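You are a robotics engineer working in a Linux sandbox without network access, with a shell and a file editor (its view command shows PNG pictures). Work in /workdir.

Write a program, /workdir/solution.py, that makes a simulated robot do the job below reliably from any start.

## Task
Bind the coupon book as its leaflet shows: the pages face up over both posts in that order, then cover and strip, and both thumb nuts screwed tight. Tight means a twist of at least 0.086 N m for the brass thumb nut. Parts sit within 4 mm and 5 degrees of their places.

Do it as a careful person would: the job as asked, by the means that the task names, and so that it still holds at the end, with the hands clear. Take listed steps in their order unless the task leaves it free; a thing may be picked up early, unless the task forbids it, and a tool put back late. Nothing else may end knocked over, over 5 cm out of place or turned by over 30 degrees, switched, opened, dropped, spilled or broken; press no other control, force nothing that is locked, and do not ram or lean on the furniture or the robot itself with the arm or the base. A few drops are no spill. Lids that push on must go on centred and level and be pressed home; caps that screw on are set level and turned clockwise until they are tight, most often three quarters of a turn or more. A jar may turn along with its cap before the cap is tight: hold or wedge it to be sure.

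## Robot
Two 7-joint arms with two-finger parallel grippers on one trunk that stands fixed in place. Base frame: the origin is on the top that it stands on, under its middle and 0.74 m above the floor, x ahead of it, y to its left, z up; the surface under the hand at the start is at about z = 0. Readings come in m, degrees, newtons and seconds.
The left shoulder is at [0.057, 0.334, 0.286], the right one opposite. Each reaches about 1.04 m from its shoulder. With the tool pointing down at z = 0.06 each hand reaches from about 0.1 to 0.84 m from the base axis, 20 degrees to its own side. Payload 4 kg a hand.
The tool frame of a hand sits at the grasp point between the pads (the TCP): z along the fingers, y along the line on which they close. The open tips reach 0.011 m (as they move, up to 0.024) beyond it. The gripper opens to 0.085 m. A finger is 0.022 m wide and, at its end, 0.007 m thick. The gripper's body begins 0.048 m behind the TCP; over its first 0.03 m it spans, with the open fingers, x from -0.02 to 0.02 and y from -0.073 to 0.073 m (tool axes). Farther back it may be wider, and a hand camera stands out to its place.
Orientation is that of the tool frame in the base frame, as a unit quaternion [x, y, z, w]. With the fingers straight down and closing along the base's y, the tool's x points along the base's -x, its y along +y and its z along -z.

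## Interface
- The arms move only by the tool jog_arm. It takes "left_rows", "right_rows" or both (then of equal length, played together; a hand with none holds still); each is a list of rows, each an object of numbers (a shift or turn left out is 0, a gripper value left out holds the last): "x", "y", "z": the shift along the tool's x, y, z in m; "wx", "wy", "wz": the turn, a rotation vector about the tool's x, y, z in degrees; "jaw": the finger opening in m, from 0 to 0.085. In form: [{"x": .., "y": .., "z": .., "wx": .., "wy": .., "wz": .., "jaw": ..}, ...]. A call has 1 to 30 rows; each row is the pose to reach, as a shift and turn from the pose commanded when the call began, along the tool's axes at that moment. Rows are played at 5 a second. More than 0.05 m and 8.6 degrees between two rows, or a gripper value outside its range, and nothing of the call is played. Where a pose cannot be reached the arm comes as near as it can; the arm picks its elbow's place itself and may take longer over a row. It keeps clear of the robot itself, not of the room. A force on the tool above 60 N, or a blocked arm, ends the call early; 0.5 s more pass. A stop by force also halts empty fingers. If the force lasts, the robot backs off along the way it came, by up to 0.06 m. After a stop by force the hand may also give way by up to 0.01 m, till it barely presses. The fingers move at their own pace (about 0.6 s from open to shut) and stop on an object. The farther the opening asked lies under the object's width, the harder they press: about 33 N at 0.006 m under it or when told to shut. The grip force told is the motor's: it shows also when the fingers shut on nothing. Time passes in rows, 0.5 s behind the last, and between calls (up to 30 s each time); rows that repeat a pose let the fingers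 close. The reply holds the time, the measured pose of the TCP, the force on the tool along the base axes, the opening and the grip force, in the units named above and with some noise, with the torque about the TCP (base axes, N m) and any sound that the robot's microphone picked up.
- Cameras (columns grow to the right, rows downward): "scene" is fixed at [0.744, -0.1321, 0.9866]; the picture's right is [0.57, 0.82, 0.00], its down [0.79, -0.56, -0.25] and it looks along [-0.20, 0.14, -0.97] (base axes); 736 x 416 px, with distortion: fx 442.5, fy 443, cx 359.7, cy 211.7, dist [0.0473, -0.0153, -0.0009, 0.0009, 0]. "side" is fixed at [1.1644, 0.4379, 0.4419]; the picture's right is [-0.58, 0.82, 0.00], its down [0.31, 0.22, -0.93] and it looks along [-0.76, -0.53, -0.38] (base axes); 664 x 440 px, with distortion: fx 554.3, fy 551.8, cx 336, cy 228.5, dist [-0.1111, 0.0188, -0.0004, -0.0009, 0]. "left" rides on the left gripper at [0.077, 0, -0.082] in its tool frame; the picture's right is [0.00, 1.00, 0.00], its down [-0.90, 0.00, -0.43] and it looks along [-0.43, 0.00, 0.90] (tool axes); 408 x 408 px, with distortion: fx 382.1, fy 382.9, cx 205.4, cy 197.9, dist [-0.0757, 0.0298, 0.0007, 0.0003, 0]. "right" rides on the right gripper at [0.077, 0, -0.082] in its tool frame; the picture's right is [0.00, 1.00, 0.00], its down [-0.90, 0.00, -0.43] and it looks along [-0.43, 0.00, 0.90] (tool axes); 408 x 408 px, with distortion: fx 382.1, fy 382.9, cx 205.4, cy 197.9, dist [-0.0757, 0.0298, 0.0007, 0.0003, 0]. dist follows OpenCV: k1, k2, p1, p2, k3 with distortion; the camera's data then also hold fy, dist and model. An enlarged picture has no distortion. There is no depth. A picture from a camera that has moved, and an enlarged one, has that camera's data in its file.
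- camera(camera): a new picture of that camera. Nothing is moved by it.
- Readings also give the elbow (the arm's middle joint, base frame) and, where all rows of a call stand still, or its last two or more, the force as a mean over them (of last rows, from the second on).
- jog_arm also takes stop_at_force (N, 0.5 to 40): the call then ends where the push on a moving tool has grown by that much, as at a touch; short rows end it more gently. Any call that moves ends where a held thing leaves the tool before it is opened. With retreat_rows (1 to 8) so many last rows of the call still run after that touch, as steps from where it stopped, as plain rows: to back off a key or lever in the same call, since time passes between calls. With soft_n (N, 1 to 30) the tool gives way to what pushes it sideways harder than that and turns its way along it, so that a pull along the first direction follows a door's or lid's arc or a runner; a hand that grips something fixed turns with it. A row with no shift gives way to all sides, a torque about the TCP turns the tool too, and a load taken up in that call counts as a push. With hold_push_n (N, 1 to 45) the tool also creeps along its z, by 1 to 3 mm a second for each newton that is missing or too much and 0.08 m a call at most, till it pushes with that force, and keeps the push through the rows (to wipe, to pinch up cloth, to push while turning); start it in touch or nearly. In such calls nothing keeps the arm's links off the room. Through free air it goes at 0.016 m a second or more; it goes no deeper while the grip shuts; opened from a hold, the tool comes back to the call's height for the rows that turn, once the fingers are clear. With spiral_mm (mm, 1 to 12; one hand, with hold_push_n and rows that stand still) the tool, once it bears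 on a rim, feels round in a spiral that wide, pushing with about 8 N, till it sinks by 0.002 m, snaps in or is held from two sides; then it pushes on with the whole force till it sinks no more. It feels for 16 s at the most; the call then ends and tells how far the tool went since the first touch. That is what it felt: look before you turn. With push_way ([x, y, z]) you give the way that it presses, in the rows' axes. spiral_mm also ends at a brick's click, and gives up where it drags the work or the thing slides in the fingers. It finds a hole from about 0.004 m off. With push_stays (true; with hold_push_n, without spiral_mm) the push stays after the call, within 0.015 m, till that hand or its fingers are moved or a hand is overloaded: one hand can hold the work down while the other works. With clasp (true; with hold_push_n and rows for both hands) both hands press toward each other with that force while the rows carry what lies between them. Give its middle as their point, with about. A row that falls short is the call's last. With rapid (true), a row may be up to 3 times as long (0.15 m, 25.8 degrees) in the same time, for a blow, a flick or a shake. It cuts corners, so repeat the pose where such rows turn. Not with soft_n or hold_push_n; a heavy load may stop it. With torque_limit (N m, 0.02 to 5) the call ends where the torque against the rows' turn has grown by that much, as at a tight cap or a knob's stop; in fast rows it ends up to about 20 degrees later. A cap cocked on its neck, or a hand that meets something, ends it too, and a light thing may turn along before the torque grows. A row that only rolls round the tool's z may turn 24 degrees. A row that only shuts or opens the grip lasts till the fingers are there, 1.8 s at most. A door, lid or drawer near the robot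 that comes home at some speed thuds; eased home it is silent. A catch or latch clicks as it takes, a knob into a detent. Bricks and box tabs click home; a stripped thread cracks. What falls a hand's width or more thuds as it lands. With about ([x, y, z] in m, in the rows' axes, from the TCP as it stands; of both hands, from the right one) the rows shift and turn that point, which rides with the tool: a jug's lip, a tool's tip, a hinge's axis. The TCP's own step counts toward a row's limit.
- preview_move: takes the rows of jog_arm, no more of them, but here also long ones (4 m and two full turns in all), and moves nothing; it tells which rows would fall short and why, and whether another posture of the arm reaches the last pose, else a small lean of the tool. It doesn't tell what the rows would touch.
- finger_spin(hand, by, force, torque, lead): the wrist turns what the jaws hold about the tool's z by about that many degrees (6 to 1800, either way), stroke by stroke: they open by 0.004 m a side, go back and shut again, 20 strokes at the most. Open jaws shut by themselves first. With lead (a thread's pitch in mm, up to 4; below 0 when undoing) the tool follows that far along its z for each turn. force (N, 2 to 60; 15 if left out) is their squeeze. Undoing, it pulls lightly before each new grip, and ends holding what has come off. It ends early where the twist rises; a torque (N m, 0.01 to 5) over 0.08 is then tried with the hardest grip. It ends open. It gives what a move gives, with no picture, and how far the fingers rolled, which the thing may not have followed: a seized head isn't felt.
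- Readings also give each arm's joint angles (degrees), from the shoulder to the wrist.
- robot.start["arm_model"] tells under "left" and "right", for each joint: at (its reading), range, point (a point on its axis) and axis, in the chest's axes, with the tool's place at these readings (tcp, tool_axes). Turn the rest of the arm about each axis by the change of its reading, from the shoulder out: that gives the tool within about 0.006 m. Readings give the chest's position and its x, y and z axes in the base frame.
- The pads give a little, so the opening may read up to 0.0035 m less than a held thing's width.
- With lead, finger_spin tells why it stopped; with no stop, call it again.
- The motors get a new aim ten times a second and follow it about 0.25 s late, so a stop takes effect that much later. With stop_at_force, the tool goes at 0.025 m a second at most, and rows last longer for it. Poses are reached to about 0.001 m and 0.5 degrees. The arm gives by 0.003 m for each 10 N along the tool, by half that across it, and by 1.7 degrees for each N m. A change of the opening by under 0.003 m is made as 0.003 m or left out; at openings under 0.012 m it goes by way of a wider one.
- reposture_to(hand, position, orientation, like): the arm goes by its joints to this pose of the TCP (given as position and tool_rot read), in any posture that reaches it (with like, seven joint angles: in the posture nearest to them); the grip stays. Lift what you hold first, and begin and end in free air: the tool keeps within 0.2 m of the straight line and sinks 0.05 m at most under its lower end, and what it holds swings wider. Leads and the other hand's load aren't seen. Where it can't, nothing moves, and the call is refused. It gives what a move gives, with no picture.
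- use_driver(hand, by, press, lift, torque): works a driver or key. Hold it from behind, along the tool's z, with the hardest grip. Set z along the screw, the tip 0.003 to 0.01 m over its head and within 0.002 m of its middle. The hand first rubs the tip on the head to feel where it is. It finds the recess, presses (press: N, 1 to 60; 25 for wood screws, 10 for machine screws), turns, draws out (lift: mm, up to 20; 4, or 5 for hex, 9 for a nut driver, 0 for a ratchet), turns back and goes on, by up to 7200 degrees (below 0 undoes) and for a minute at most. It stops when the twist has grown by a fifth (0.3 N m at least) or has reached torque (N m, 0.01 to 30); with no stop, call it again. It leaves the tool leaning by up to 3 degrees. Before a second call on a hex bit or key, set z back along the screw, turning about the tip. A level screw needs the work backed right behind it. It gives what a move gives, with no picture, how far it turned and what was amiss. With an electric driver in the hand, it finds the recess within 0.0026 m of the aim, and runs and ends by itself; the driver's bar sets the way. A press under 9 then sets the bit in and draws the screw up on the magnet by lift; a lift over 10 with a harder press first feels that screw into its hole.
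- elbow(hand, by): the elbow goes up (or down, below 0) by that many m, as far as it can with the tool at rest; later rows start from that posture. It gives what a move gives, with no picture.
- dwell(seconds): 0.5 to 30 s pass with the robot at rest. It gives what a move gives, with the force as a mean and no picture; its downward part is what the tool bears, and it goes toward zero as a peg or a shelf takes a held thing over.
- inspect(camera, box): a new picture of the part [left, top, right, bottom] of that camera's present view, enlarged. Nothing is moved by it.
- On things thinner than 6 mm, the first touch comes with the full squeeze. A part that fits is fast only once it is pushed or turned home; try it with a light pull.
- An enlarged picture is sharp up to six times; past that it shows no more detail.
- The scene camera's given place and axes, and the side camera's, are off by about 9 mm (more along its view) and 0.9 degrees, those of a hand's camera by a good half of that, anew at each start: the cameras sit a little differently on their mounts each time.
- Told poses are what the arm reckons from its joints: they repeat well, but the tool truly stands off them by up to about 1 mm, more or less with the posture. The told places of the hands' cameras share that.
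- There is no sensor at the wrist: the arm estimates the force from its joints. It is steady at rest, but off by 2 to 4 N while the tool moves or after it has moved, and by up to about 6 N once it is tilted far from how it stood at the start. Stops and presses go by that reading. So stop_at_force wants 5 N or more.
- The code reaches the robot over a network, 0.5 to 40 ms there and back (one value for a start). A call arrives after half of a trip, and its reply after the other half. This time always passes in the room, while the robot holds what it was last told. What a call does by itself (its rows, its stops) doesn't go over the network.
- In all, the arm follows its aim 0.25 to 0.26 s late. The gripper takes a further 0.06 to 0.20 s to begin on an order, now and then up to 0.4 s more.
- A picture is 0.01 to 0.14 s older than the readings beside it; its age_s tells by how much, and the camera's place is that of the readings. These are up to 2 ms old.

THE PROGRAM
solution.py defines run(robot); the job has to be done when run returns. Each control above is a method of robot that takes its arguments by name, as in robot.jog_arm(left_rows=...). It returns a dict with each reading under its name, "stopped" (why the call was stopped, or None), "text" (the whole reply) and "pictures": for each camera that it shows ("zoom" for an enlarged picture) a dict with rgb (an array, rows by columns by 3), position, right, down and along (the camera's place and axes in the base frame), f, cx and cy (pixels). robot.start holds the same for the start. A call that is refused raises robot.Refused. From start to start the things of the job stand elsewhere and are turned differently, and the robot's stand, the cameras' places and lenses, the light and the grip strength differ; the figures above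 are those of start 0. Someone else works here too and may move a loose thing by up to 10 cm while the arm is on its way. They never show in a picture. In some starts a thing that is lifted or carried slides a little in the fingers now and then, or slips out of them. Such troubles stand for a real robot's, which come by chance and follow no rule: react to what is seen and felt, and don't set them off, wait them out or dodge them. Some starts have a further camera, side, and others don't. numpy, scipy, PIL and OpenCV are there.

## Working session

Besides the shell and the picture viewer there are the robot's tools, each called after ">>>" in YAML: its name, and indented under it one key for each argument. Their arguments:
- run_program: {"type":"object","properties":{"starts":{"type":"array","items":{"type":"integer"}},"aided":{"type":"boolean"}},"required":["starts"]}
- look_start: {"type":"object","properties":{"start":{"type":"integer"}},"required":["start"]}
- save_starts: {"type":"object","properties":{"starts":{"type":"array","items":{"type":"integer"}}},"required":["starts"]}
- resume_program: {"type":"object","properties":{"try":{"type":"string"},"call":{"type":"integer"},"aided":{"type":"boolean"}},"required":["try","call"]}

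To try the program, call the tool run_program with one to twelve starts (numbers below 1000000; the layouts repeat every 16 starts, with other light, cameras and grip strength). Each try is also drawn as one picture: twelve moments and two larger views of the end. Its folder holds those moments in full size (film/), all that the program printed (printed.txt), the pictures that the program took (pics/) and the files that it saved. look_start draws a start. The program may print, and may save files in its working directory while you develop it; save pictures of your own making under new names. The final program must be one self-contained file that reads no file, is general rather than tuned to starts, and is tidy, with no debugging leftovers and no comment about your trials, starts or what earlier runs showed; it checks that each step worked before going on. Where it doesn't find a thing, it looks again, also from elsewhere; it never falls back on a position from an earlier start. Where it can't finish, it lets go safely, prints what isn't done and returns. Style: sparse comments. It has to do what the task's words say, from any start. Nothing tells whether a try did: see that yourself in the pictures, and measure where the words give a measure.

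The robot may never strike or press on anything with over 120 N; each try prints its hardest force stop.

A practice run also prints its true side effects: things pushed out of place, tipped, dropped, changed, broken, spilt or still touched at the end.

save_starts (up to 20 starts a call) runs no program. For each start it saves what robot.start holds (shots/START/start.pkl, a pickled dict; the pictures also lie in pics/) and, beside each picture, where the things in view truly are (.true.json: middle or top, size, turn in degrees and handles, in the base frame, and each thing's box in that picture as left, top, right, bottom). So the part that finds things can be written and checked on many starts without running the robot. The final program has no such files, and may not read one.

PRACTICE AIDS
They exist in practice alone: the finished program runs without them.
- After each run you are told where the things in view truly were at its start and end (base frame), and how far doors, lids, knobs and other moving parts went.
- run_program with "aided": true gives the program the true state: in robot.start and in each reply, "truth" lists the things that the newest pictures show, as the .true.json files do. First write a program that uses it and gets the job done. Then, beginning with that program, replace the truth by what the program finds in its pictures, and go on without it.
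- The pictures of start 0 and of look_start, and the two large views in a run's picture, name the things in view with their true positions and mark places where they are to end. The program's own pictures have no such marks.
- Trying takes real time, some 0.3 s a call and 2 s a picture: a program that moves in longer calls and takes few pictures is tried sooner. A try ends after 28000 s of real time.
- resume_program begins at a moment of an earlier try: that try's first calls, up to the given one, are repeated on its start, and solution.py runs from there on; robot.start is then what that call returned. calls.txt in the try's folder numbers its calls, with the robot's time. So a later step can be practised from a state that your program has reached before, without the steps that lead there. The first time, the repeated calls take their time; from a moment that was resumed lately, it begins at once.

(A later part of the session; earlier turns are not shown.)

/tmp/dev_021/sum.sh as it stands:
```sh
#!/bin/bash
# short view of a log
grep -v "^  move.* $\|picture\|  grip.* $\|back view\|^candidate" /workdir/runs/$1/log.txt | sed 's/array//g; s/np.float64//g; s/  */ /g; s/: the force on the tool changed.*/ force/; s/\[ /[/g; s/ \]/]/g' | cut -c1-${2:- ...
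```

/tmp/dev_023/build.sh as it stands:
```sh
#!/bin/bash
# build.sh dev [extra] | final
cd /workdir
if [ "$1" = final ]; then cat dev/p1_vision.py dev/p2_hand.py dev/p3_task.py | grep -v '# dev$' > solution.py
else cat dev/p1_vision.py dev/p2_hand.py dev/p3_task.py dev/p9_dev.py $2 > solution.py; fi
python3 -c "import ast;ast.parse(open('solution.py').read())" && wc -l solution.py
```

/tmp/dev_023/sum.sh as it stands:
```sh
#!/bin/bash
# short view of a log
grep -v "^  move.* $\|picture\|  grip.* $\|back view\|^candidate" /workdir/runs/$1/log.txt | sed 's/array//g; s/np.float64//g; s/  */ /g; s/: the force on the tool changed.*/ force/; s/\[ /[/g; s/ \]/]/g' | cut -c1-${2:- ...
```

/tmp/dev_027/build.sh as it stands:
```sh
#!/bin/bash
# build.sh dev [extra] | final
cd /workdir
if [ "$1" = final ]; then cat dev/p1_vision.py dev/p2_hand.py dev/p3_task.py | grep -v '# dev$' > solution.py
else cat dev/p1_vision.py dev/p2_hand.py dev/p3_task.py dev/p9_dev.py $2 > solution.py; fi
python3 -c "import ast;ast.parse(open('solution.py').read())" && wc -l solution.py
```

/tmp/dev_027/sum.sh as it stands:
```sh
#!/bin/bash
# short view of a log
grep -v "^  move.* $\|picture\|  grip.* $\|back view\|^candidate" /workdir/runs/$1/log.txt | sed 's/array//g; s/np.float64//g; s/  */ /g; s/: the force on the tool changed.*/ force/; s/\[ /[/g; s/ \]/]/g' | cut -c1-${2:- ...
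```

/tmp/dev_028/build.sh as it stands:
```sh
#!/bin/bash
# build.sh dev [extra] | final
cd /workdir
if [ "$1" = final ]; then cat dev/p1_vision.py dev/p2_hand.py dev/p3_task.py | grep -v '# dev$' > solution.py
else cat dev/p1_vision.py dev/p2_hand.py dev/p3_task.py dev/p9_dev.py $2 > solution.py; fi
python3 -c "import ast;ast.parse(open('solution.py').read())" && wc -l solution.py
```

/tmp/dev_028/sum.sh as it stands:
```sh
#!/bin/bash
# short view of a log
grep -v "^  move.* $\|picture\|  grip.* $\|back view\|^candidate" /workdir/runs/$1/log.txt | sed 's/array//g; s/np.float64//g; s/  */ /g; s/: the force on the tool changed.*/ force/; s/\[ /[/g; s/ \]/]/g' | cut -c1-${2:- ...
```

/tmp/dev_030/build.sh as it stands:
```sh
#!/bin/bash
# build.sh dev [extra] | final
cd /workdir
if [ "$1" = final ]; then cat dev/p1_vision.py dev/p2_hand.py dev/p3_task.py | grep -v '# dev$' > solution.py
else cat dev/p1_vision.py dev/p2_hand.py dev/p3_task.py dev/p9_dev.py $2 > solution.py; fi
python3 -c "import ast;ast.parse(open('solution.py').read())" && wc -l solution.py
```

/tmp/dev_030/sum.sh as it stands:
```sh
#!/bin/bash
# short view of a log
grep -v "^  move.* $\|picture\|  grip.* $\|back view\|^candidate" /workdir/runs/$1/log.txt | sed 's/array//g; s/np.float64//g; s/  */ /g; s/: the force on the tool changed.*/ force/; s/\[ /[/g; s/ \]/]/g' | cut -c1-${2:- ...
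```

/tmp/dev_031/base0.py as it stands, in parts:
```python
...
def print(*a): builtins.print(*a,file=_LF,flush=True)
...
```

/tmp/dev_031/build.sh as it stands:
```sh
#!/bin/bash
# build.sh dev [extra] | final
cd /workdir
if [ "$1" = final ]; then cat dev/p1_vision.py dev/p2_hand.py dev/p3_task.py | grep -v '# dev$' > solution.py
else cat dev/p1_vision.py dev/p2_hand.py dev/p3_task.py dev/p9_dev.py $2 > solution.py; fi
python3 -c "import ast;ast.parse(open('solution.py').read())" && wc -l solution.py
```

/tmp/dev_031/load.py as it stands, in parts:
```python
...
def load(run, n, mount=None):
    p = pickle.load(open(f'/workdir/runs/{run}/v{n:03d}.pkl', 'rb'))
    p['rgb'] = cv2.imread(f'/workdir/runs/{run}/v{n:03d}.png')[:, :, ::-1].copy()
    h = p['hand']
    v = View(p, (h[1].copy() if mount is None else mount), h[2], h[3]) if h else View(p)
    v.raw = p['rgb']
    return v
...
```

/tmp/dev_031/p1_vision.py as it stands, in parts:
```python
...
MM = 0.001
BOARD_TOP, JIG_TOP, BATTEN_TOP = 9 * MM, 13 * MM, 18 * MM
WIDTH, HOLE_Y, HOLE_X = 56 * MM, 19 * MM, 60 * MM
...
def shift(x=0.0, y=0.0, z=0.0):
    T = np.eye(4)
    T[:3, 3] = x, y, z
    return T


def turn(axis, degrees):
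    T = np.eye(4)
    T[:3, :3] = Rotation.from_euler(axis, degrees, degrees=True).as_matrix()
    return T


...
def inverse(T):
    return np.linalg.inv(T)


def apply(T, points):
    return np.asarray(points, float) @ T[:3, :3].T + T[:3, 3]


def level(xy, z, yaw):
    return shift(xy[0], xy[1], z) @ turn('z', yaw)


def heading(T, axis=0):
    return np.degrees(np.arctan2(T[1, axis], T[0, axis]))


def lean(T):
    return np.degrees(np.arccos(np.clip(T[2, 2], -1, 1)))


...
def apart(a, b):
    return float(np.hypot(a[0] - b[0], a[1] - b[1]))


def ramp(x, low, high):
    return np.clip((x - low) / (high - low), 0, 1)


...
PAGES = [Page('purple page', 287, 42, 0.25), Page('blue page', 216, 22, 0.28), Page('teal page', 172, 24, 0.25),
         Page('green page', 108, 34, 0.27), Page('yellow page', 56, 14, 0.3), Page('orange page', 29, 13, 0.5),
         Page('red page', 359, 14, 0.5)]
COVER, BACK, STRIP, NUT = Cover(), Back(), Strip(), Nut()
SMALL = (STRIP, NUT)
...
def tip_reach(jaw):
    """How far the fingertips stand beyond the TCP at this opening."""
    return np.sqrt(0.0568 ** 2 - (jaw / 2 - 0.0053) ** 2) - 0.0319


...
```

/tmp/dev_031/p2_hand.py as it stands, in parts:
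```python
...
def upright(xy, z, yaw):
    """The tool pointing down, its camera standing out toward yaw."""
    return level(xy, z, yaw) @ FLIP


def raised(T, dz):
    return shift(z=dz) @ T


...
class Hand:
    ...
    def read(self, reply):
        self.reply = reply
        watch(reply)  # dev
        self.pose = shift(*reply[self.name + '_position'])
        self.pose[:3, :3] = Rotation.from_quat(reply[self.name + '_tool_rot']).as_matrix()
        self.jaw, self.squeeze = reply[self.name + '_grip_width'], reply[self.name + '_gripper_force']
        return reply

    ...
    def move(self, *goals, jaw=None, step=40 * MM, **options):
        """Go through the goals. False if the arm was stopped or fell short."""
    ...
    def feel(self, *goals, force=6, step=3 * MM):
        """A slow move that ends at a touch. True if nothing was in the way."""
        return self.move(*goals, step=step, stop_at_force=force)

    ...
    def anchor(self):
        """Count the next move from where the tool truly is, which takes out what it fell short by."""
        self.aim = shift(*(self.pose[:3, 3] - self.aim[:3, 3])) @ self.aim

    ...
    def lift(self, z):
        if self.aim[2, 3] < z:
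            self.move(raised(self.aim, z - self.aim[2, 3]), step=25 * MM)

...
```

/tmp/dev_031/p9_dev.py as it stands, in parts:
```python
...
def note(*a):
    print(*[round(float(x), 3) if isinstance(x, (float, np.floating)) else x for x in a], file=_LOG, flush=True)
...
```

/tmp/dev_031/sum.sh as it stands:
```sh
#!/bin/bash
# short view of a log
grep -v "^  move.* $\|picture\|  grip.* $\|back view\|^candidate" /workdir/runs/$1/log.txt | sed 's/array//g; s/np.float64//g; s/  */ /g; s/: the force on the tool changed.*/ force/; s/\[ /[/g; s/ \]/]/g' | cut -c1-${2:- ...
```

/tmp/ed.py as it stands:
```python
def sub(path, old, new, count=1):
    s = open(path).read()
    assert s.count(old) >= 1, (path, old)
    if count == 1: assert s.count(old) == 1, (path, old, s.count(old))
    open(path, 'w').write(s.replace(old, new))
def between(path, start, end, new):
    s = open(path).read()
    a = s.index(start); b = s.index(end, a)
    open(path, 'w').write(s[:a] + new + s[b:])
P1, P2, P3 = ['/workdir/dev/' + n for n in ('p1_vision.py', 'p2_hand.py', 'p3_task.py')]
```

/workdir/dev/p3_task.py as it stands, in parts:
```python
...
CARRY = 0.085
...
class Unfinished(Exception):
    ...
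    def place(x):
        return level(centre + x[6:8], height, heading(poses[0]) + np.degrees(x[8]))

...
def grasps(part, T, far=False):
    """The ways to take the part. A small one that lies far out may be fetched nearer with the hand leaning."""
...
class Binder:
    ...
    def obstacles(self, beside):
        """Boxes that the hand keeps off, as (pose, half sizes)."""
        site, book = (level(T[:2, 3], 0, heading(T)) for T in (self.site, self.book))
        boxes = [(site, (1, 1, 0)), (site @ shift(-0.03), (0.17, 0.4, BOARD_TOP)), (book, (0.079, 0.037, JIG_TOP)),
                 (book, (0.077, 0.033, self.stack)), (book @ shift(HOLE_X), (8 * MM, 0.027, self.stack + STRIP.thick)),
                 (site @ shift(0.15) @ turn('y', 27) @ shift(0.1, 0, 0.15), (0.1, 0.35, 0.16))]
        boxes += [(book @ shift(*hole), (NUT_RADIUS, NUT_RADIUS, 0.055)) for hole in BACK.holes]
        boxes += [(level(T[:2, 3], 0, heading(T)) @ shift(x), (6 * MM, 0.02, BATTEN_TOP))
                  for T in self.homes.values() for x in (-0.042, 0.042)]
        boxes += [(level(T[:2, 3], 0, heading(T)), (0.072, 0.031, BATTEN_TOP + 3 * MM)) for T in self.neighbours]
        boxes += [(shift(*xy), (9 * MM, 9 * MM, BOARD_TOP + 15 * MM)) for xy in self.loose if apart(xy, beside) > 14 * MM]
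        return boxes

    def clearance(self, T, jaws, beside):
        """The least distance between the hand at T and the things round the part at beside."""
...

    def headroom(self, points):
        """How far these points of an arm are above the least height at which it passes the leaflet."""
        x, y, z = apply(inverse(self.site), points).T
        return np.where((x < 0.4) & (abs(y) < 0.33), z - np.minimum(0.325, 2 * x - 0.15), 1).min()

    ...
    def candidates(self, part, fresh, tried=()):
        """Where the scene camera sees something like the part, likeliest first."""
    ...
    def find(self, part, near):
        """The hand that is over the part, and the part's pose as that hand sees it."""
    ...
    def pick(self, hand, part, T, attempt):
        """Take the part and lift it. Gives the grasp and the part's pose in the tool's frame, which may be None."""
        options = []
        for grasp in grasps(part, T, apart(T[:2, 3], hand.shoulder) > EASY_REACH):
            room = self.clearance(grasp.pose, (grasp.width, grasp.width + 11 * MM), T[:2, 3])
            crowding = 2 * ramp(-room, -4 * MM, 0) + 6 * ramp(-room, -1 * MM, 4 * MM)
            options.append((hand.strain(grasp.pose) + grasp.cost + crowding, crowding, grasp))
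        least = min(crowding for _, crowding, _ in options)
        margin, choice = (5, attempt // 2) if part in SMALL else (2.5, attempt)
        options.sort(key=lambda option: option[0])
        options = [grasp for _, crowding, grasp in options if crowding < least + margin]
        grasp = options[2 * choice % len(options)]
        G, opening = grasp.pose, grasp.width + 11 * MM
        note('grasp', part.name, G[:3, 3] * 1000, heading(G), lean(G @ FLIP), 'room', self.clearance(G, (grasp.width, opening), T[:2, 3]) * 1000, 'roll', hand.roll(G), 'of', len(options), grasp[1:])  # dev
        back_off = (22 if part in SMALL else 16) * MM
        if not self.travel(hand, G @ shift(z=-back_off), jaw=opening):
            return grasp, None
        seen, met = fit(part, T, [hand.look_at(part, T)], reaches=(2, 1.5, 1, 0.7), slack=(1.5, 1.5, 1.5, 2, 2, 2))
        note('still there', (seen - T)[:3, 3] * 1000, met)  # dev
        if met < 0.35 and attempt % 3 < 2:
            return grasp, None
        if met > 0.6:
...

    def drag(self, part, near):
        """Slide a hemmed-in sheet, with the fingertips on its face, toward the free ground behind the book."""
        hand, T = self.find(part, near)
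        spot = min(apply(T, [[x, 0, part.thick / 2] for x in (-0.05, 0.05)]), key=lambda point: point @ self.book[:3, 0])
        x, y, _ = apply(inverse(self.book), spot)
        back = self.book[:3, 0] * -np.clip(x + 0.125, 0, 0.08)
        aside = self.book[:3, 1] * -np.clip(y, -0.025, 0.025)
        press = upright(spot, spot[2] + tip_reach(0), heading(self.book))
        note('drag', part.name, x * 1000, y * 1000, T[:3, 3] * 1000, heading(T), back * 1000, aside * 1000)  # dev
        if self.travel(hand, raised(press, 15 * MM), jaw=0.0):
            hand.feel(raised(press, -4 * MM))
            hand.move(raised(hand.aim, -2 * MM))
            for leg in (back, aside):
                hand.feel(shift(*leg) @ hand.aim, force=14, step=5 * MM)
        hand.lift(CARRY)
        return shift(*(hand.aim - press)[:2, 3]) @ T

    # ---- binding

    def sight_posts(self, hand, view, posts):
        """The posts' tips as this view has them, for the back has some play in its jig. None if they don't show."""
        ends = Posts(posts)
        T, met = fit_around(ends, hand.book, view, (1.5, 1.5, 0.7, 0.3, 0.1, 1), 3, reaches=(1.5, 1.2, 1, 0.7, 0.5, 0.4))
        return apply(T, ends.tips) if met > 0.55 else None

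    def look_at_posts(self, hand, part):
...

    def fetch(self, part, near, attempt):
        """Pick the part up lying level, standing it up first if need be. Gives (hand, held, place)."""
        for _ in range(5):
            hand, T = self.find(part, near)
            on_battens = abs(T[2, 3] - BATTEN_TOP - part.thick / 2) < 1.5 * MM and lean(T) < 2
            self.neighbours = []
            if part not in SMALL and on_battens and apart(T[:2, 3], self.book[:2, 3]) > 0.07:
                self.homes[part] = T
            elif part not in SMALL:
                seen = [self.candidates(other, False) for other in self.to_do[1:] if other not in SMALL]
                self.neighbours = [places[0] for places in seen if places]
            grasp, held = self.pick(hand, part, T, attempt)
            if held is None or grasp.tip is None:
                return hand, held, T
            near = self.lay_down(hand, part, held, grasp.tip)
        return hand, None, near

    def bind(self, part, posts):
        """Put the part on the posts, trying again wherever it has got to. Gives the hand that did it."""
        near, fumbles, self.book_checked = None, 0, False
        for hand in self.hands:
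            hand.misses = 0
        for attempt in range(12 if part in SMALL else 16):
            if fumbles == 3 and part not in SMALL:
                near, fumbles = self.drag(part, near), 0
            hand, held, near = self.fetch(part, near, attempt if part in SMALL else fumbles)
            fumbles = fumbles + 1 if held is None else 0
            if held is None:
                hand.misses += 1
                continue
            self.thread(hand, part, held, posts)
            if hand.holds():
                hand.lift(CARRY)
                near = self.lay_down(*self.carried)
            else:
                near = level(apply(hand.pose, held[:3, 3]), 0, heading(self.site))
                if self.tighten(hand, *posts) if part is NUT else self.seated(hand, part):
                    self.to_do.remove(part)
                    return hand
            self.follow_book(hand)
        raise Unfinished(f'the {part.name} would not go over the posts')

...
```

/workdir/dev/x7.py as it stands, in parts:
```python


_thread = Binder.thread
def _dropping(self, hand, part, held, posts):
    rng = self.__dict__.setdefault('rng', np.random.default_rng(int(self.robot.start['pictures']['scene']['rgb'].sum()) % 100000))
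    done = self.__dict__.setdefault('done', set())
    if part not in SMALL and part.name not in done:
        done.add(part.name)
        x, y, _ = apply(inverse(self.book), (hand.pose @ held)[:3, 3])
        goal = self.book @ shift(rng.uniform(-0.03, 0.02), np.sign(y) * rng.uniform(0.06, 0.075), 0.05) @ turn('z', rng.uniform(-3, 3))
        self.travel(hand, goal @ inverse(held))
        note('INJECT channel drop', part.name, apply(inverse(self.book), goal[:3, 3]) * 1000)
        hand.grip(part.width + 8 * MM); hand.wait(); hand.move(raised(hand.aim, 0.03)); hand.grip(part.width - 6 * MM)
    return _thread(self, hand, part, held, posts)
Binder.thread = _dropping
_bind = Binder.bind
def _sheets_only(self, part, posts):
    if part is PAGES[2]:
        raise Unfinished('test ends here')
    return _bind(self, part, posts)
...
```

```bash
cd /workdir && for s in 2007 2012; do echo == $s; dev/sum.sh 035_start$s 150 | grep -v "^sheet\|^around\|^held\|^sunk\|^book\|preview\|^places\|^still\|^mount" | sed 's/ miss .* F / F /; s/ q \[.*\] / /' | head -120; done
```

```text
== 2007
back candidate [478. -36. 10.5] -138.0 [1, 1, 1]
grasp purple page [296.09 -20.71 32.53] -136.875 0.651 room 5.765 roll -99.142 of 26 (0.056, 0.3, None)
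INJECT channel drop purple page [-19.49 -73.92 50.]
seated purple page [-17.34 -69.36 5. -19.27 -69.93 -1.32] 9.633
grasp purple page [416.92 24.93 32.63] -132.204 15.987 room -0.261 roll 2.875 of 12 ((0.05553904253680195), 2.5, 0)
lay [328.83 10.01 35.27] -136.751 -8.436 74.123
 move right [328.83 10.01 29.27] F [-0.6, 0.1, 1.6] jaw 0.055 19.8 184.9
grasp purple page [295.78 -20.61 33.31] -137.084 0.297 room 6.463 roll -9.778 of 26 (0.056, 0.3, None)
seated purple page [-0.71 0.12 0.37 -0.43 0.12 0.6] 0.355
grasp blue page [655.97 -153.37 33.18] -132.031 0.139 room 7.999 roll 31.187 of 32 (0.056, 0.0, None)
INJECT channel drop blue page [-6.61 70.08 50.]
seated blue page [-5.95 77.38 -1.96 -12.28 76.38 3.94] 9.124
grasp blue page [468.25 -121.77 37.94] -135.115 20.181 room -2.144 roll 20.535 of 44 (0.056, 2.0, None)
grasp blue page [486.63 -110.61 24.56] -131.18 0.297 room -14.047 roll 21.347 of 32 (0.056, 0.7, None)
 move right [486.21 -110.71 21.8] F [0.2, 0.5, 1.2] jaw 0.067 0.3 294.1 
touched early 14.902
grasp blue page [472.74 -126.04 28.89] -131.247 17.395 room -13.363 roll 22.274 of 32 (0.056, 1.5, None)
 move right [472.31 -126.54 26.26] F [-1.9, 0.1, 2.1] jaw 0.067 0.1 313.
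touched early 13.168
drag blue page -58.324 65.69 [508.18 -86.56 10.] -130.98 [47.5 46.79 -0.] [-17.54 17.81 -0.]
grasp blue page [514.91 -80.93 23.11] -128.755 0.282 room -7.318 roll -93.425 of 32 (0.056, 0.0, None)
 move left [514.8 -81.1 20.35] F [0.2, -1.0, 1.8] jaw 0.067 0.4 360.7 stop
touched early 6.047
grasp blue page [523.54 -69.8 23.36] -128.771 0.166 room -8.616 roll -92.105 of 32 (0.056, 0.7, None)
 move left [523.61 -70.22 20.6] F [-0.7, -1.8, 2.4] jaw 0.067 0.2 378
touched early 9.003
grasp blue page [529.94 -62.18 23.73] -128.795 0.457 room -8.403 roll -91.156 of 32 (0.056, 1.2, None)
 move left [529.84 -62.43 20.97] F [-1.0, -0.9, 3.3] jaw 0.067 0.2 39
touched early 12.633
drag blue page -112.087 58.715 [542.94 -45. 10.37] -128.957 [9.2 9.06 -0.] [-17.54 17.81 -0.]
grasp blue page [522.71 -72.41 24.05] -127.579 0.247 room -7.138 roll 23.098 of 32 (0.056, 0.0, None)
 move right [522.52 -72.29 21.29] F [-2.0, -0.7, 1.0] jaw 0.067 0.1 442.4
touched early 7.613
grasp blue page [531.34 -61.35 24.06] -127.595 0.136 room -9.334 roll 22.515 of 32 (0.056, 0.7, None)
 move right [531.05 -61.17 21.3] F [-2.1, -1.7, 3.0] jaw 0.067 0.5 461.5 st
touched early 13.204
grasp blue page [518.98 -77.62 27.92] -127.467 16.989 room -6.097 roll -94.249 of 32 (0.056, 1.5, None)
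 move left [518.67 -78.64 25.28] F [0.3, -0.3, 0.6] jaw 0.067 0.5 492.4 s
touched early 4.049
drag blue page -124.493 56.658 [551.38 -35.65 9.8] -127.433 [0.36 0.36 -0.] [-17.54 17.81 -0.]
 move left [581.77 4.05 31.51] F [-0.6, -1.0, 1.7] jaw 0.0 14.8 501.0
grasp blue page [586.4 15.29 30.95] -124.068 15.211 room -0.4 roll -86.977 of 3 (0.056, 4.8, 0)
lay [333.91 277.21 33.18] -134.836 -56.753 769.237
 move left [333.91 277.21 85.] F [-0.2, -1.1, 0.5] jaw 0.05 0.1 529.9 
lay [277.51 220.48 33.18] -134.836 -72.404 609.237
grasp blue page [326.93 126.12 42.08] -128.318 17.017 room 5.01 roll -89.352 of 4 (0.056, 2.5, None)
seated blue page [-0.07 0.11 -0.04 -0.27 0.11 -0.02] 0.15
== 2012
back candidate [418. -108. 10.5] 180.0 [1, 1, 1]
grasp purple page [345.13 26.65 32.85] 177.969 0.324 room 5.64 roll -44.817 of 25 (0.056, 0.3, None)
INJECT channel drop purple page [-18.15 -74.14 50.]
seated purple page [-17.01 -72.13 5.66 -17.5 -72.75 -1.12] 10.297
grasp purple page [462.94 -28.42 32.28] -179.37 15.54 room -0.683 roll -36.342 of 13 ((0.05551467005088189), 2.5, 0)
lay [449.92 -409.59 45.94] 179.953 10.842 75.254
grasp purple page [387.93 -408.58 30.52] 178.61 17.029 room -1.269 roll 11.457 of 14 (0.056, 2.0, None)
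seated purple page [1.18 -0.31 0.26 0.98 -0.31 0.52] 0.459
grasp blue page [505.78 -324.14 33.58] -177.007 0.447 room 7.998 roll 1.734 of 32 (0.056, 0.0, None)
INJECT channel drop blue page [-5.79 66.19 50.]
seated blue page [-4.68 68.86 1.14 -7.1 68.56 5.29] 6.344
grasp blue page [393.85 -167.05 39.49] -178.593 19.433 room -0.627 roll -22.72 of 11 (0.056, 2.0, None)
grasp blue page [414.35 -170.84 25.15] -175.567 1.94 room -14.616 roll -20.11 of 32 (0.056, 0.7, None)
 move right [414.32 -170.38 22.39] F [0.0, 0.2, -0.6] jaw 0.067 0.2 320
touched early 13.964
grasp blue page [393.94 -172.49 29.78] -174.831 17.236 room -12.636 roll -21.122 of 32 (0.056, 1.5, None)
 move right [393.19 -172.52 27.15] F [-1.0, 0.1, 0.2] jaw 0.067 0.2 3
touched early 12.968
drag blue page -56.686 63.538 [446.36 -167.99 11.42] -175.548 [68.31 0.34 -0.] [-0.13 25. -0.]
 move right [496.22 -164.16 32.99] F [0.2, -0.3, 2.2] jaw 0.0 23.6 346.6 
grasp blue page [452.7 -176.09 23.47] -171.192 0.451 room -11.002 roll -12.948 of 32 (0.056, 0.0, None)
 move right [452.58 -175.8 20.71] F [0.6, -2.5, 1.3] jaw 0.068 0.2 371
touched early 11.39
grasp blue page [466.64 -172.14 23.78] -171.207 0.156 room -6.654 roll -59.809 of 32 (0.056, 0.7, None)
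 move left [466.51 -172.22 21.01] F [2.0, 0.4, 1.1] jaw 0.067 0.8 403.2 
touched early 5.384
grasp blue page [456.41 -173.67 27.87] -171.218 14.909 room -3.454 roll -60.592 of 32 (0.056, 1.75, None)
 move left [457.29 -173.67 25.2] F [1.6, -0.6, -0.1] jaw 0.067 0.4 422.3 
touched early 7.033
drag blue page -108.021 60.946 [498.12 -168.97 10.38] -171.179 [16.98 0.09 -0.] [-0.13 25. -0.]
 move right [547.54 -161.3 31.75] F [2.0, -1.1, 1.8] jaw 0.0 18.8 442.6 
grasp blue page [467.61 -175.9 23.58] -168.918 0.648 room -5.99 roll -9.977 of 32 (0.056, 0.0, None)
 move right [467.63 -175.55 20.82] F [1.0, -0.3, 1.8] jaw 0.068 0.5 466.8
touched early 9.88
grasp blue page [481.4 -173.48 24.13] -168.878 0.301 room -14.392 roll -9.596 of 32 (0.056, 0.7, None)
 move right [481.44 -173.09 21.36] F [0.0, -2.1, 2.2] jaw 0.068 0.3 48
touched early 14.735
grasp blue page [480.93 -171.66 27.81] -169.012 14.941 room -12.331 roll -61.07 of 32 (0.056, 2.25, None)
 move left [482.05 -171.38 25.14] F [-0.5, -1.2, 0.9] jaw 0.067 0.4 51
touched early 7.342
drag blue page -122.636 55.416 [513.06 -165.33 9.85] -168.902 [2.36 0.01 -0.] [-0.13 25. -0.]
 move left [562.12 -155.7 31.47] F [0.4, 0.4, 2.4] jaw 0.0 19.3 523.1 stop
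grasp blue page [574.01 -152.67 30.8] -168.114 15.049 room -1.055 roll -55.073 of 1 (0.056, 4.8, 0)
lay [584.69 210.3 33.08] 179.953 -13.145 703.648
 move left [584.69 210.3 85.] F [0.7, -1.1, -1.9] jaw 0.049 0.0 551.
lay [504.69 210.37 33.08] 179.953 -15.39 581.041
grasp blue page [564.18 -157.19 41.92] -168.612 11.967 room 2.332 roll -7.779 of 2 (0.056, 4.55, 0)
lay [601.89 -319.11 39.66] -177.011 1.424 35.579
 move right [601.89 -319.11 33.66] F [1.4, -2.5, 1.5] jaw 0.056 17.3 595
grasp blue page [503.89 -323.46 33.41] -177.318 0.423 room 7.976 roll 1.332 of 32 (0.056, 0.0, None)
seated blue page [0.05 0.56 0.09 0.02 0.56 0.36] 0.416
```

```bash
cd /workdir && cat > /tmp/e3.py <<'E'
exec(open('/tmp/ed.py').read())
between(P3, '    def drag(self, part, near):', '    # ---- binding', '''    def nudge(self, hand, part, T):
        """Push a hemmed-in sheet along its length, to where the fingers have room beside it. Gives its new place."""
        along = level((0, 0), 0, heading(T))[:3, 0]

        def pusher(way):
            spot = apply(T, [-np.sign(way) * (part.length / 2 + 18 * MM), 0, 0])
            z = max(spot[2] - 5 * MM, BOARD_TOP) + tip_reach(0)
            return min((upright(spot, z, heading(T) + side) for side in (-90, 90)), key=hand.strain)

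        def worth(way):
            moved = shift(*way * along) @ T
            if not -0.16 < apply(inverse(self.site), moved[:3, 3])[0] < 0.055:
                return -1
            room = min(self.most_room(part, moved), self.clearance(pusher(way), (0,), T[:2, 3]))
            return min(room, -1 * MM) - 0.01 * abs(way)

        way = max(np.r_[-22:-2, 3:10] * 10 * MM, key=worth)
        start, travel = pusher(way), (way + np.sign(way) * 15 * MM) * along
        note('nudge', part.name, apply(inverse(self.book), T[:3, 3]) * 1000, heading(inverse(self.book) @ T), way * 1000, worth(way) * 1000)  # dev
        if worth(way) == -1 or not self.travel(hand, raised(start, 20 * MM), jaw=0.0):
            return T
        hand.feel(raised(start, -3 * MM))
        hand.anchor()
        hand.feel(shift(*travel) @ hand.aim, force=9, step=5 * MM)
        hand.move(shift(*-np.sign(way) * 4 * MM * along) @ hand.aim)
        hand.lift(CARRY)
        return shift(*(hand.aim - start)[:2, 3]) @ T

''')
sub(P3, '''    def headroom(self, points):''', '''    def room(self, part, T, grasp):
        """The grasp's clearance. A sheet that seems to lie in the board is taken to lie on it."""
        sunk = 0 if part in SMALL else max(0, BOARD_TOP - apply(T, part.hull)[:, 2].min())
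        return self.clearance(raised(grasp.pose, sunk), (grasp.width, grasp.width + 11 * MM), T[:2, 3])

    def most_room(self, part, T):
        return max(self.room(part, T, grasp) for grasp in grasps(part, T))

    def headroom(self, points):''')
sub(P3, '''            room = self.clearance(grasp.pose, (grasp.width, grasp.width + 11 * MM), T[:2, 3])
            crowding = 2 * ramp(-room, -4 * MM, 0) + 6 * ramp(-room, -1 * MM, 4 * MM)
''', '''            crowding = np.interp(-self.room(part, T, grasp) / MM, (-4, -1, 0, 4, 20), (0, 1.5, 3.2, 8, 12))
''')
sub(P3, "(2.5, attempt)", "(2.5, attempt % 3)")
sub(P3, "'room', self.clearance(G, (grasp.width, opening), T[:2, 3]) * 1000", "'room', self.room(part, T, grasp) * 1000")
sub(P3, '''        boxes = [(site, (1, 1, 0)), (site @ shift(-0.03), (0.17, 0.4, BOARD_TOP)), (book, (0.079, 0.037, JIG_TOP)),
                 (book, (0.077, 0.033, self.stack)), (book @ shift(HOLE_X), (8 * MM, 0.027, self.stack + STRIP.thick)),
                 (site @ shift(0.15) @ turn('y', 27) @ shift(0.1, 0, 0.15), (0.1, 0.35, 0.16))]
''', '''        boxes = [(site, (1, 1, 0)), (site @ shift(-0.03), (0.17, 0.4, BOARD_TOP)),
                 (book, (0.077, 0.032, self.stack)), (book @ shift(HOLE_X), (8 * MM, 0.027, self.stack + STRIP.thick)),
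                 (site @ shift(0.15) @ turn('y', 27) @ shift(0.1, 0, 0.15), (0.1, 0.35, 0.16))]
        boxes += [(book @ shift(x), (0.015, 0.037, JIG_TOP)) for x in (-0.064, 0.064)]
''')
between(P3, '    def fetch(self, part, near, attempt):', '            grasp, held = self.pick', '''    def survey(self, part, T):
        """Note a sheet's battens if it lies on them, and else the other sheets, which may be in the way."""
        on_battens = abs(T[2, 3] - BATTEN_TOP - part.thick / 2) < 1.5 * MM and lean(T) < 2
        if on_battens and apart(T[:2, 3], self.book[:2, 3]) > 0.07:
            self.homes[part] = T
        else:
            seen = [self.candidates(other, False) for other in self.to_do[1:] if other not in SMALL]
            self.neighbours = [places[0] for places in seen if places]

    def fetch(self, part, near, attempt):
        """Pick the part up lying level, freeing it or standing it up first if need be. Gives (hand, held, place)."""
        for go in range(5):
            hand, T = self.find(part, near)
            self.neighbours = []
            if part not in SMALL:
                self.survey(part, T)
                if go == 0 and (attempt > 0 and attempt % 3 == 0 or self.most_room(part, T) < -3 * MM):
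                    near = self.nudge(hand, part, T)
                    continue
''')
sub(P3, '''            if fumbles == 3 and part not in SMALL:
                near, fumbles = self.drag(part, near), 0
''', '')
sub(P3, "range(12 if part in SMALL else 16)", "range(14)")
E
python3 /tmp/e3.py && sed -n '/def survey/,/def run(self)/p' dev/p3_task.py && dev/build.sh dev dev/x7.py
```

```text
    def survey(self, part, T):
        """Note a sheet's battens if it lies on them, and else the other sheets, which may be in the way."""
        on_battens = abs(T[2, 3] - BATTEN_TOP - part.thick / 2) < 1.5 * MM and lean(T) < 2
        if on_battens and apart(T[:2, 3], self.book[:2, 3]) > 0.07:
            self.homes[part] = T
        else:
            seen = [self.candidates(other, False) for other in self.to_do[1:] if other not in SMALL]
            self.neighbours = [places[0] for places in seen if places]

    def fetch(self, part, near, attempt):
        """Pick the part up lying level, freeing it or standing it up first if need be. Gives (hand, held, place)."""
        for go in range(5):
            hand, T = self.find(part, near)
            self.neighbours = []
            if part not in SMALL:
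                self.survey(part, T)
                if go == 0 and (attempt > 0 and attempt % 3 == 0 or self.most_room(part, T) < -3 * MM):
                    near = self.nudge(hand, part, T)
                    continue
            grasp, held = self.pick(hand, part, T, attempt)
            if held is None or grasp.tip is None:
                return hand, held, T
            near = self.lay_down(hand, part, held, grasp.tip)
        return hand, None, near

    def bind(self, part, posts):
        """Put the part on the posts, trying again wherever it has got to. Gives the hand that did it."""
        near, fumbles, self.book_checked = None, 0, False
        for hand in self.hands:
            hand.misses = 0
        for attempt in range(14):
            hand, held, near = self.fetch(part, near, attempt if part in SMALL else fumbles)
            fumbles = fumbles + 1 if held is None else 0
            if held is None:
                hand.misses += 1
                continue
            self.thread(hand, part, held, posts)
            if hand.holds():
                hand.lift(CARRY)
                near = self.lay_down(*self.carried)
            else:
                near = level(apply(hand.pose, held[:3, 3]), 0, heading(self.site))
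                if self.tighten(hand, *posts) if part is NUT else self.seated(hand, part):
                    self.to_do.remove(part)
                    return hand
            self.follow_book(hand)
        raise Unfinished(f'the {part.name} would not go over the posts')

    def run(self):
1644 solution.py
```

```bash
cd /workdir && python3 - <<'E'
exec(open('/tmp/ed.py').read())
sub(P3, "            self.homes[part] = T\n", "            self.homes.setdefault(part, T)\n")
E
cat > dev/t_nudge.py <<'E'
exec(open('/workdir/dev/load.py').read())
import time, types
robot = types.SimpleNamespace(start=pickle.load(open('/workdir/shots/2002/start.pkl','rb')))
b = Binder(robot); b.site = b.book = level((0.44, 0.1), 0.0105, 180); b.stack = 0.018
b.travel = lambda *a, **k: False
hand = b.hands[1]; part = PAGES[3]
def at(x, y, z=10, roll=0, yaw=0): return level((0.44, 0.1), 0, 180) @ shift(x*MM, y*MM, z*MM) @ turn('z', yaw) @ turn('x', roll)
slots = {k: at(x, y, 19) for k, (x, y) in dict(i1=(52,125), i2=(-116,125), o1=(52,220), o2=(-116,220)).items()}
for name, T, home, nb in [('flat both', at(0,68), 'o1', 'i1 i2 o2'), ('flat 2nd', at(23,66), 'i1', 'i2 o1 o2'), ('flat none', at(23,66), 'i1', ''),
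    ('flat tail', at(-60,66), 'i2', 'i1 o1 o2'), ('lean both', at(0,72,15,11), 'o1', 'i1 i2 o2'), ('lean outer1', at(40,172,15,-11), 'o1', 'i1 i2 o2'),
    ('lean outer2', at(-90,172,15,-11), 'o2', 'i1 i2 o1'), ('rolled own', at(45,100,18,17), 'i1', 'i2 o1 o2'), ('on neighbour', at(30,135,21), 'o1', 'i1 i2 o2'), ('lean stack', at(10,50,16,-14), 'i1', 'i2 o1 o2')]:
    b.homes = {part: slots[home]}; b.neighbours = [slots[k] for k in nb.split()]
    t = time.time(); r = b.most_room(part, T)
    print(name, 'room', round(r*1000,1), round(time.time()-t,2))
    if r < -3*MM:
        t = time.time(); b.nudge(hand, part, T); print('   took', round(time.time()-t,1))
E
python3 dev/t_nudge.py
```

```text
flat both room -4.5 0.07
nudge green page [ 0.  68.  -0.5] 0.0 -140.0 -2.4
   took 1.1
flat 2nd room -5.3 0.04
nudge green page [23.  66.  -0.5] 0.0 30.0 -1.3
   took 0.8
flat none room -5.3 0.03
nudge green page [23.  66.  -0.5] 0.0 30.0 -1.3
   took 0.7
flat tail room -0.5 0.05
lean both room -1.8 0.06
lean outer1 room -1.8 0.06
lean outer2 room -0.5 0.06
rolled own room -0.5 0.06
on neighbour room 5.0 0.04
lean stack room -2.2 0.06
```

```bash
cd /workdir && python3 - <<'E'
exec(open('/tmp/ed.py').read())
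sub('/workdir/dev/x7.py', "        goal = self.book @ shift(rng.uniform(-0.03, 0.02), np.sign(y) * rng.uniform(0.06, 0.075), 0.05)", "        to = (rng.uniform(-0.03, 0.02), np.sign(y) * rng.uniform(0.06, 0.075)) if len(done) < 3 else (0.78 * x, np.sign(y) * rng.uniform(0.162, 0.178)) if abs(y) > 0.18 else (0, np.sign(y) * rng.uniform(0.04, 0.055))\n        goal = self.book @ shift(*to, 0.05)")
sub('/workdir/dev/x7.py', "PAGES[2]", "PAGES[3]")
E
dev/build.sh dev dev/x7.py
```

```text
1645 solution.py
```

>>> run_program:
  starts: [2002,412333,2007,2012]

```text
start 2002: the program ran to its end; ended at 893 s after 369 calls; force stops 0; side effects: none; picture: runs/036_start2002/film.png
truly, at the start (base frame, m): purple coupon page middle [0.389, 0.225, 0.019], turned 88.0 degrees; blue coupon page middle [0.555, -0.12, 0.019], turned 93.0 degrees; teal coupon page middle [0.556, 0.32, 0.019], turned 92.0 degrees; green coupon page middle [0.388, -0.025, 0.019], turned 87.0 degrees; yellow coupon page middle [0.556, 0.225, 0.019], turned 87.0 degrees; orange coupon page middle [0.388, -0.12, 0.019], turned 92.0 degrees; red coupon page middle [0.389, 0.32, 0.019], turned 93.0 degrees; cream heart cover middle [0.552, -0.025, 0.02], turned 92.0 degrees; walnut binding strip middle [0.628, 0.089, 0.013], turned 73.0 degrees; brass thumb nut middle [0.543, 0.127, 0.015], turned -4.0 degrees; brass thumb nut middle [0.564, 0.41, 0.015], turned 165.0 degrees; coupon book leaflet middle [0.176, 0.037, 0.133], turned 95.0 degrees; coupon book back middle [0.44, 0.1, 0.027], turned 90.0 degrees; coupon book board middle [0.47, 0.1, 0.009], turned 90.0 degrees
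truly, at the end (base frame, m): purple coupon page middle [0.443, 0.104, 0.014], turned 87.0 degrees; blue coupon page middle [0.44, 0.035, 0.01], turned 90.0 degrees; teal coupon page middle [0.556, 0.32, 0.019], turned 92.0 degrees; green coupon page middle [0.386, -0.011, 0.019], turned 81.0 degrees; yellow coupon page middle [0.556, 0.225, 0.019], turned 87.0 degrees; orange coupon page middle [0.388, -0.12, 0.019], turned 92.0 degrees; red coupon page middle [0.389, 0.32, 0.019], turned 93.0 degrees; cream heart cover middle [0.552, -0.025, 0.02], turned 92.0 degrees; walnut binding strip middle [0.628, 0.089, 0.013], turned 73.0 degrees; brass thumb nut middle [0.543, 0.127, 0.015], turned -4.0 degrees; brass thumb nut middle [0.564, 0.41, 0.015], turned 165.0 degrees
Stopped: the blue page would not go over the posts
Not bound: blue page, teal page, green page, yellow page, orange page, red page, cover, strip, nut, nut

start 412333: the program ran to its end; ended at 427 s after 254 calls; force stops 0; side effects: none; picture: runs/036_start412333/film.png
truly, at the start (base frame, m): purple coupon page middle [0.504, 0.167, 0.019], turned 43.0 degrees; blue coupon page middle [0.379, -0.195, 0.019], turned 48.0 degrees; teal coupon page middle [0.69, 0.116, 0.019], turned 47.0 degrees; green coupon page middle [0.328, -0.01, 0.019], turned 42.0 degrees; yellow coupon page middle [0.622, 0.049, 0.019], turned 42.0 degrees; orange coupon page middle [0.261, -0.077, 0.019], turned 47.0 degrees; red coupon page middle [0.572, 0.235, 0.019], turned 48.0 degrees; cream heart cover middle [0.443, -0.125, 0.02], turned 47.0 degrees; walnut binding strip middle [0.515, -0.065, 0.013], turned -123.0 degrees; brass thumb nut middle [0.294, -0.231, 0.015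], turned 116.0 degrees; brass thumb nut middle [0.578, -0.081, 0.015], turned 41.0 degrees; coupon book leaflet middle [0.275, 0.237, 0.133], turned 40.0 degrees; coupon book back middle [0.453, 0.042, 0.027], turned 45.0 degrees; coupon book board middle [0.474, 0.021, 0.009], turned 45.0 degrees
truly, at the end (base frame, m): purple coupon page middle [0.455, 0.04, 0.013], turned 45.0 degrees; blue coupon page middle [0.455, 0.039, 0.015], turned 45.0 degrees; teal coupon page middle [0.456, 0.04, 0.017], turned 45.0 degrees; green coupon page middle [0.328, -0.01, 0.019], turned 42.0 degrees; yellow coupon page middle [0.622, 0.049, 0.019], turned 42.0 degrees; orange coupon page middle [0.261, -0.077, 0.019], turned 47.0 degrees; red coupon page middle [0.572, 0.235, 0.019], turned 48.0 degrees; cream heart cover middle [0.443, -0.125, 0.02], turned 47.0 degrees; walnut binding strip middle [0.515, -0.065, 0.013], turned -123.0 degrees; brass thumb nut middle [0.294, -0.231, 0.015], turned 116.0 degrees; brass thumb nut middle [0.578, -0.081, 0.015], turned 41.0 degrees; coupon book leaflet middle [0.275, 0.237, 0.133], turned 40.0 degrees; old order card middle [-0.025, 0.548, 0.161], turned 48.0 degrees
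Stopped: test ends here
Not bound: green page, yellow page, orange page, red page, cover, strip, nut, nut

start 2007: the program ran to its end; ended at 867 s after 425 calls; force stops 0; side effects: none; picture: runs/036_start2007/film.png
truly, at the start (base frame, m): purple coupon page middle [0.328, 0.01, 0.019], turned 133.0 degrees; blue coupon page middle [0.69, -0.116, 0.019], turned 138.0 degrees; teal coupon page middle [0.379, 0.195, 0.019], turned 137.0 degrees; green coupon page middle [0.505, -0.167, 0.019], turned 132.0 degrees; yellow coupon page middle [0.446, 0.128, 0.019], turned 132.0 degrees; orange coupon page middle [0.572, -0.234, 0.019], turned 137.0 degrees; red coupon page middle [0.26, 0.077, 0.019], turned 138.0 degrees; cream heart cover middle [0.62, -0.051, 0.02], turned 137.0 degrees; walnut binding strip middle [0.527, 0.085, 0.013], turned 83.0 degrees; brass thumb nut middle [0.762, -0.119, 0.015], turned -37.0 degrees; brass thumb nut middle [0.573, -0.019, 0.015], turned 95.0 degrees; sleeved sticker pack middle [0.279, -0.852, 0.162], turned 135.0 degrees; sleeved sticker pack middle [0.195, -0.767, 0.162], turned 135.0 degrees; coupon book board middle [0.474, -0.021, 0.009], turned 135.0 degrees
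truly, at the end (base frame, m): purple coupon page middle [0.438, -0.056, 0.013], turned 133.0 degrees; blue coupon page middle [0.457, -0.04, 0.015], turned 135.0 degrees; teal coupon page middle [0.456, -0.039, 0.017], turned 135.0 degrees; green coupon page middle [0.524, -0.212, 0.015], turned 137.0 degrees; yellow coupon page middle [0.435, 0.111, 0.019], turned 130.0 degrees; orange coupon page middle [0.549, -0.255, 0.019], turned 136.0 degrees; red coupon page middle [0.248, 0.067, 0.019], turned 136.0 degrees; cream heart cover middle [0.606, -0.081, 0.02], turned 145.0 degrees; walnut binding strip middle [0.515, 0.066, 0.013], turned 80.0 degrees; brass thumb nut middle [0.741, -0.146, 0.015], turned -39.0 degrees; brass thumb nut middle [0.577, 0.045, 0.015], turned 93.0 degrees; coupon book leaflet middle [0.26, -0.226, 0.133], turned 133.0 degrees; sleeved sticker pack middle [0.195, -0.767, 0.162], turned 135.0 degrees; sleeved sticker pack middle [0.279, -0.852, 0.162], turned 135.0 degrees
Stopped: test ends here
Not bound: green page, yellow page, orange page, red page, cover, strip, nut, nut

start 2012: the program ran to its end; ended at 550 s after 297 calls; force stops 0; side effects: none; picture: runs/036_start2012/film.png
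truly, at the start (base frame, m): purple coupon page middle [0.389, 0.025, 0.019], turned 88.0 degrees; blue coupon page middle [0.555, -0.32, 0.019], turned 93.0 degrees; teal coupon page middle [0.556, 0.12, 0.019], turned 92.0 degrees; green coupon page middle [0.388, -0.225, 0.019], turned 87.0 degrees; yellow coupon page middle [0.556, 0.025, 0.019], turned 87.0 degrees; orange coupon page middle [0.388, -0.32, 0.019], turned 92.0 degrees; red coupon page middle [0.389, 0.12, 0.019], turned 93.0 degrees; cream heart cover middle [0.552, -0.225, 0.02], turned 92.0 degrees; walnut binding strip middle [0.617, -0.042, 0.013], turned -8.0 degrees; brass thumb nut middle [0.621, -0.392, 0.015], turned -2.0 degrees; brass thumb nut middle [0.543, -0.158, 0.015], turned -108.0 degrees; coupon book back middle [0.44, -0.1, 0.027], turned 90.0 degrees; coupon book board middle [0.47, -0.1, 0.009], turned 90.0 degrees; coupon book leaflet middle [0.176, -0.064, 0.133], turned 90.0 degrees
truly, at the end (base frame, m): purple coupon page middle [0.443, -0.101, 0.013], turned 90.0 degrees; blue coupon page middle [0.443, -0.101, 0.015], turned 90.0 degrees; teal coupon page middle [0.443, -0.101, 0.017], turned 90.0 degrees; green coupon page middle [0.388, -0.225, 0.019], turned 87.0 degrees; yellow coupon page middle [0.568, 0.018, 0.019], turned 87.0 degrees; orange coupon page middle [0.388, -0.32, 0.019], turned 92.0 degrees; red coupon page middle [0.389, 0.12, 0.019], turned 93.0 degrees; cream heart cover middle [0.553, -0.225, 0.02], turned 92.0 degrees; walnut binding strip middle [0.617, -0.042, 0.013], turned -8.0 degrees; brass thumb nut middle [0.621, -0.392, 0.015], turned -2.0 degrees; brass thumb nut middle [0.543, -0.158, 0.015], turned -108.0 degrees
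Stopped: test ends here
Not bound: green page, yellow page, orange page, red page, cover, strip, nut, nut
```

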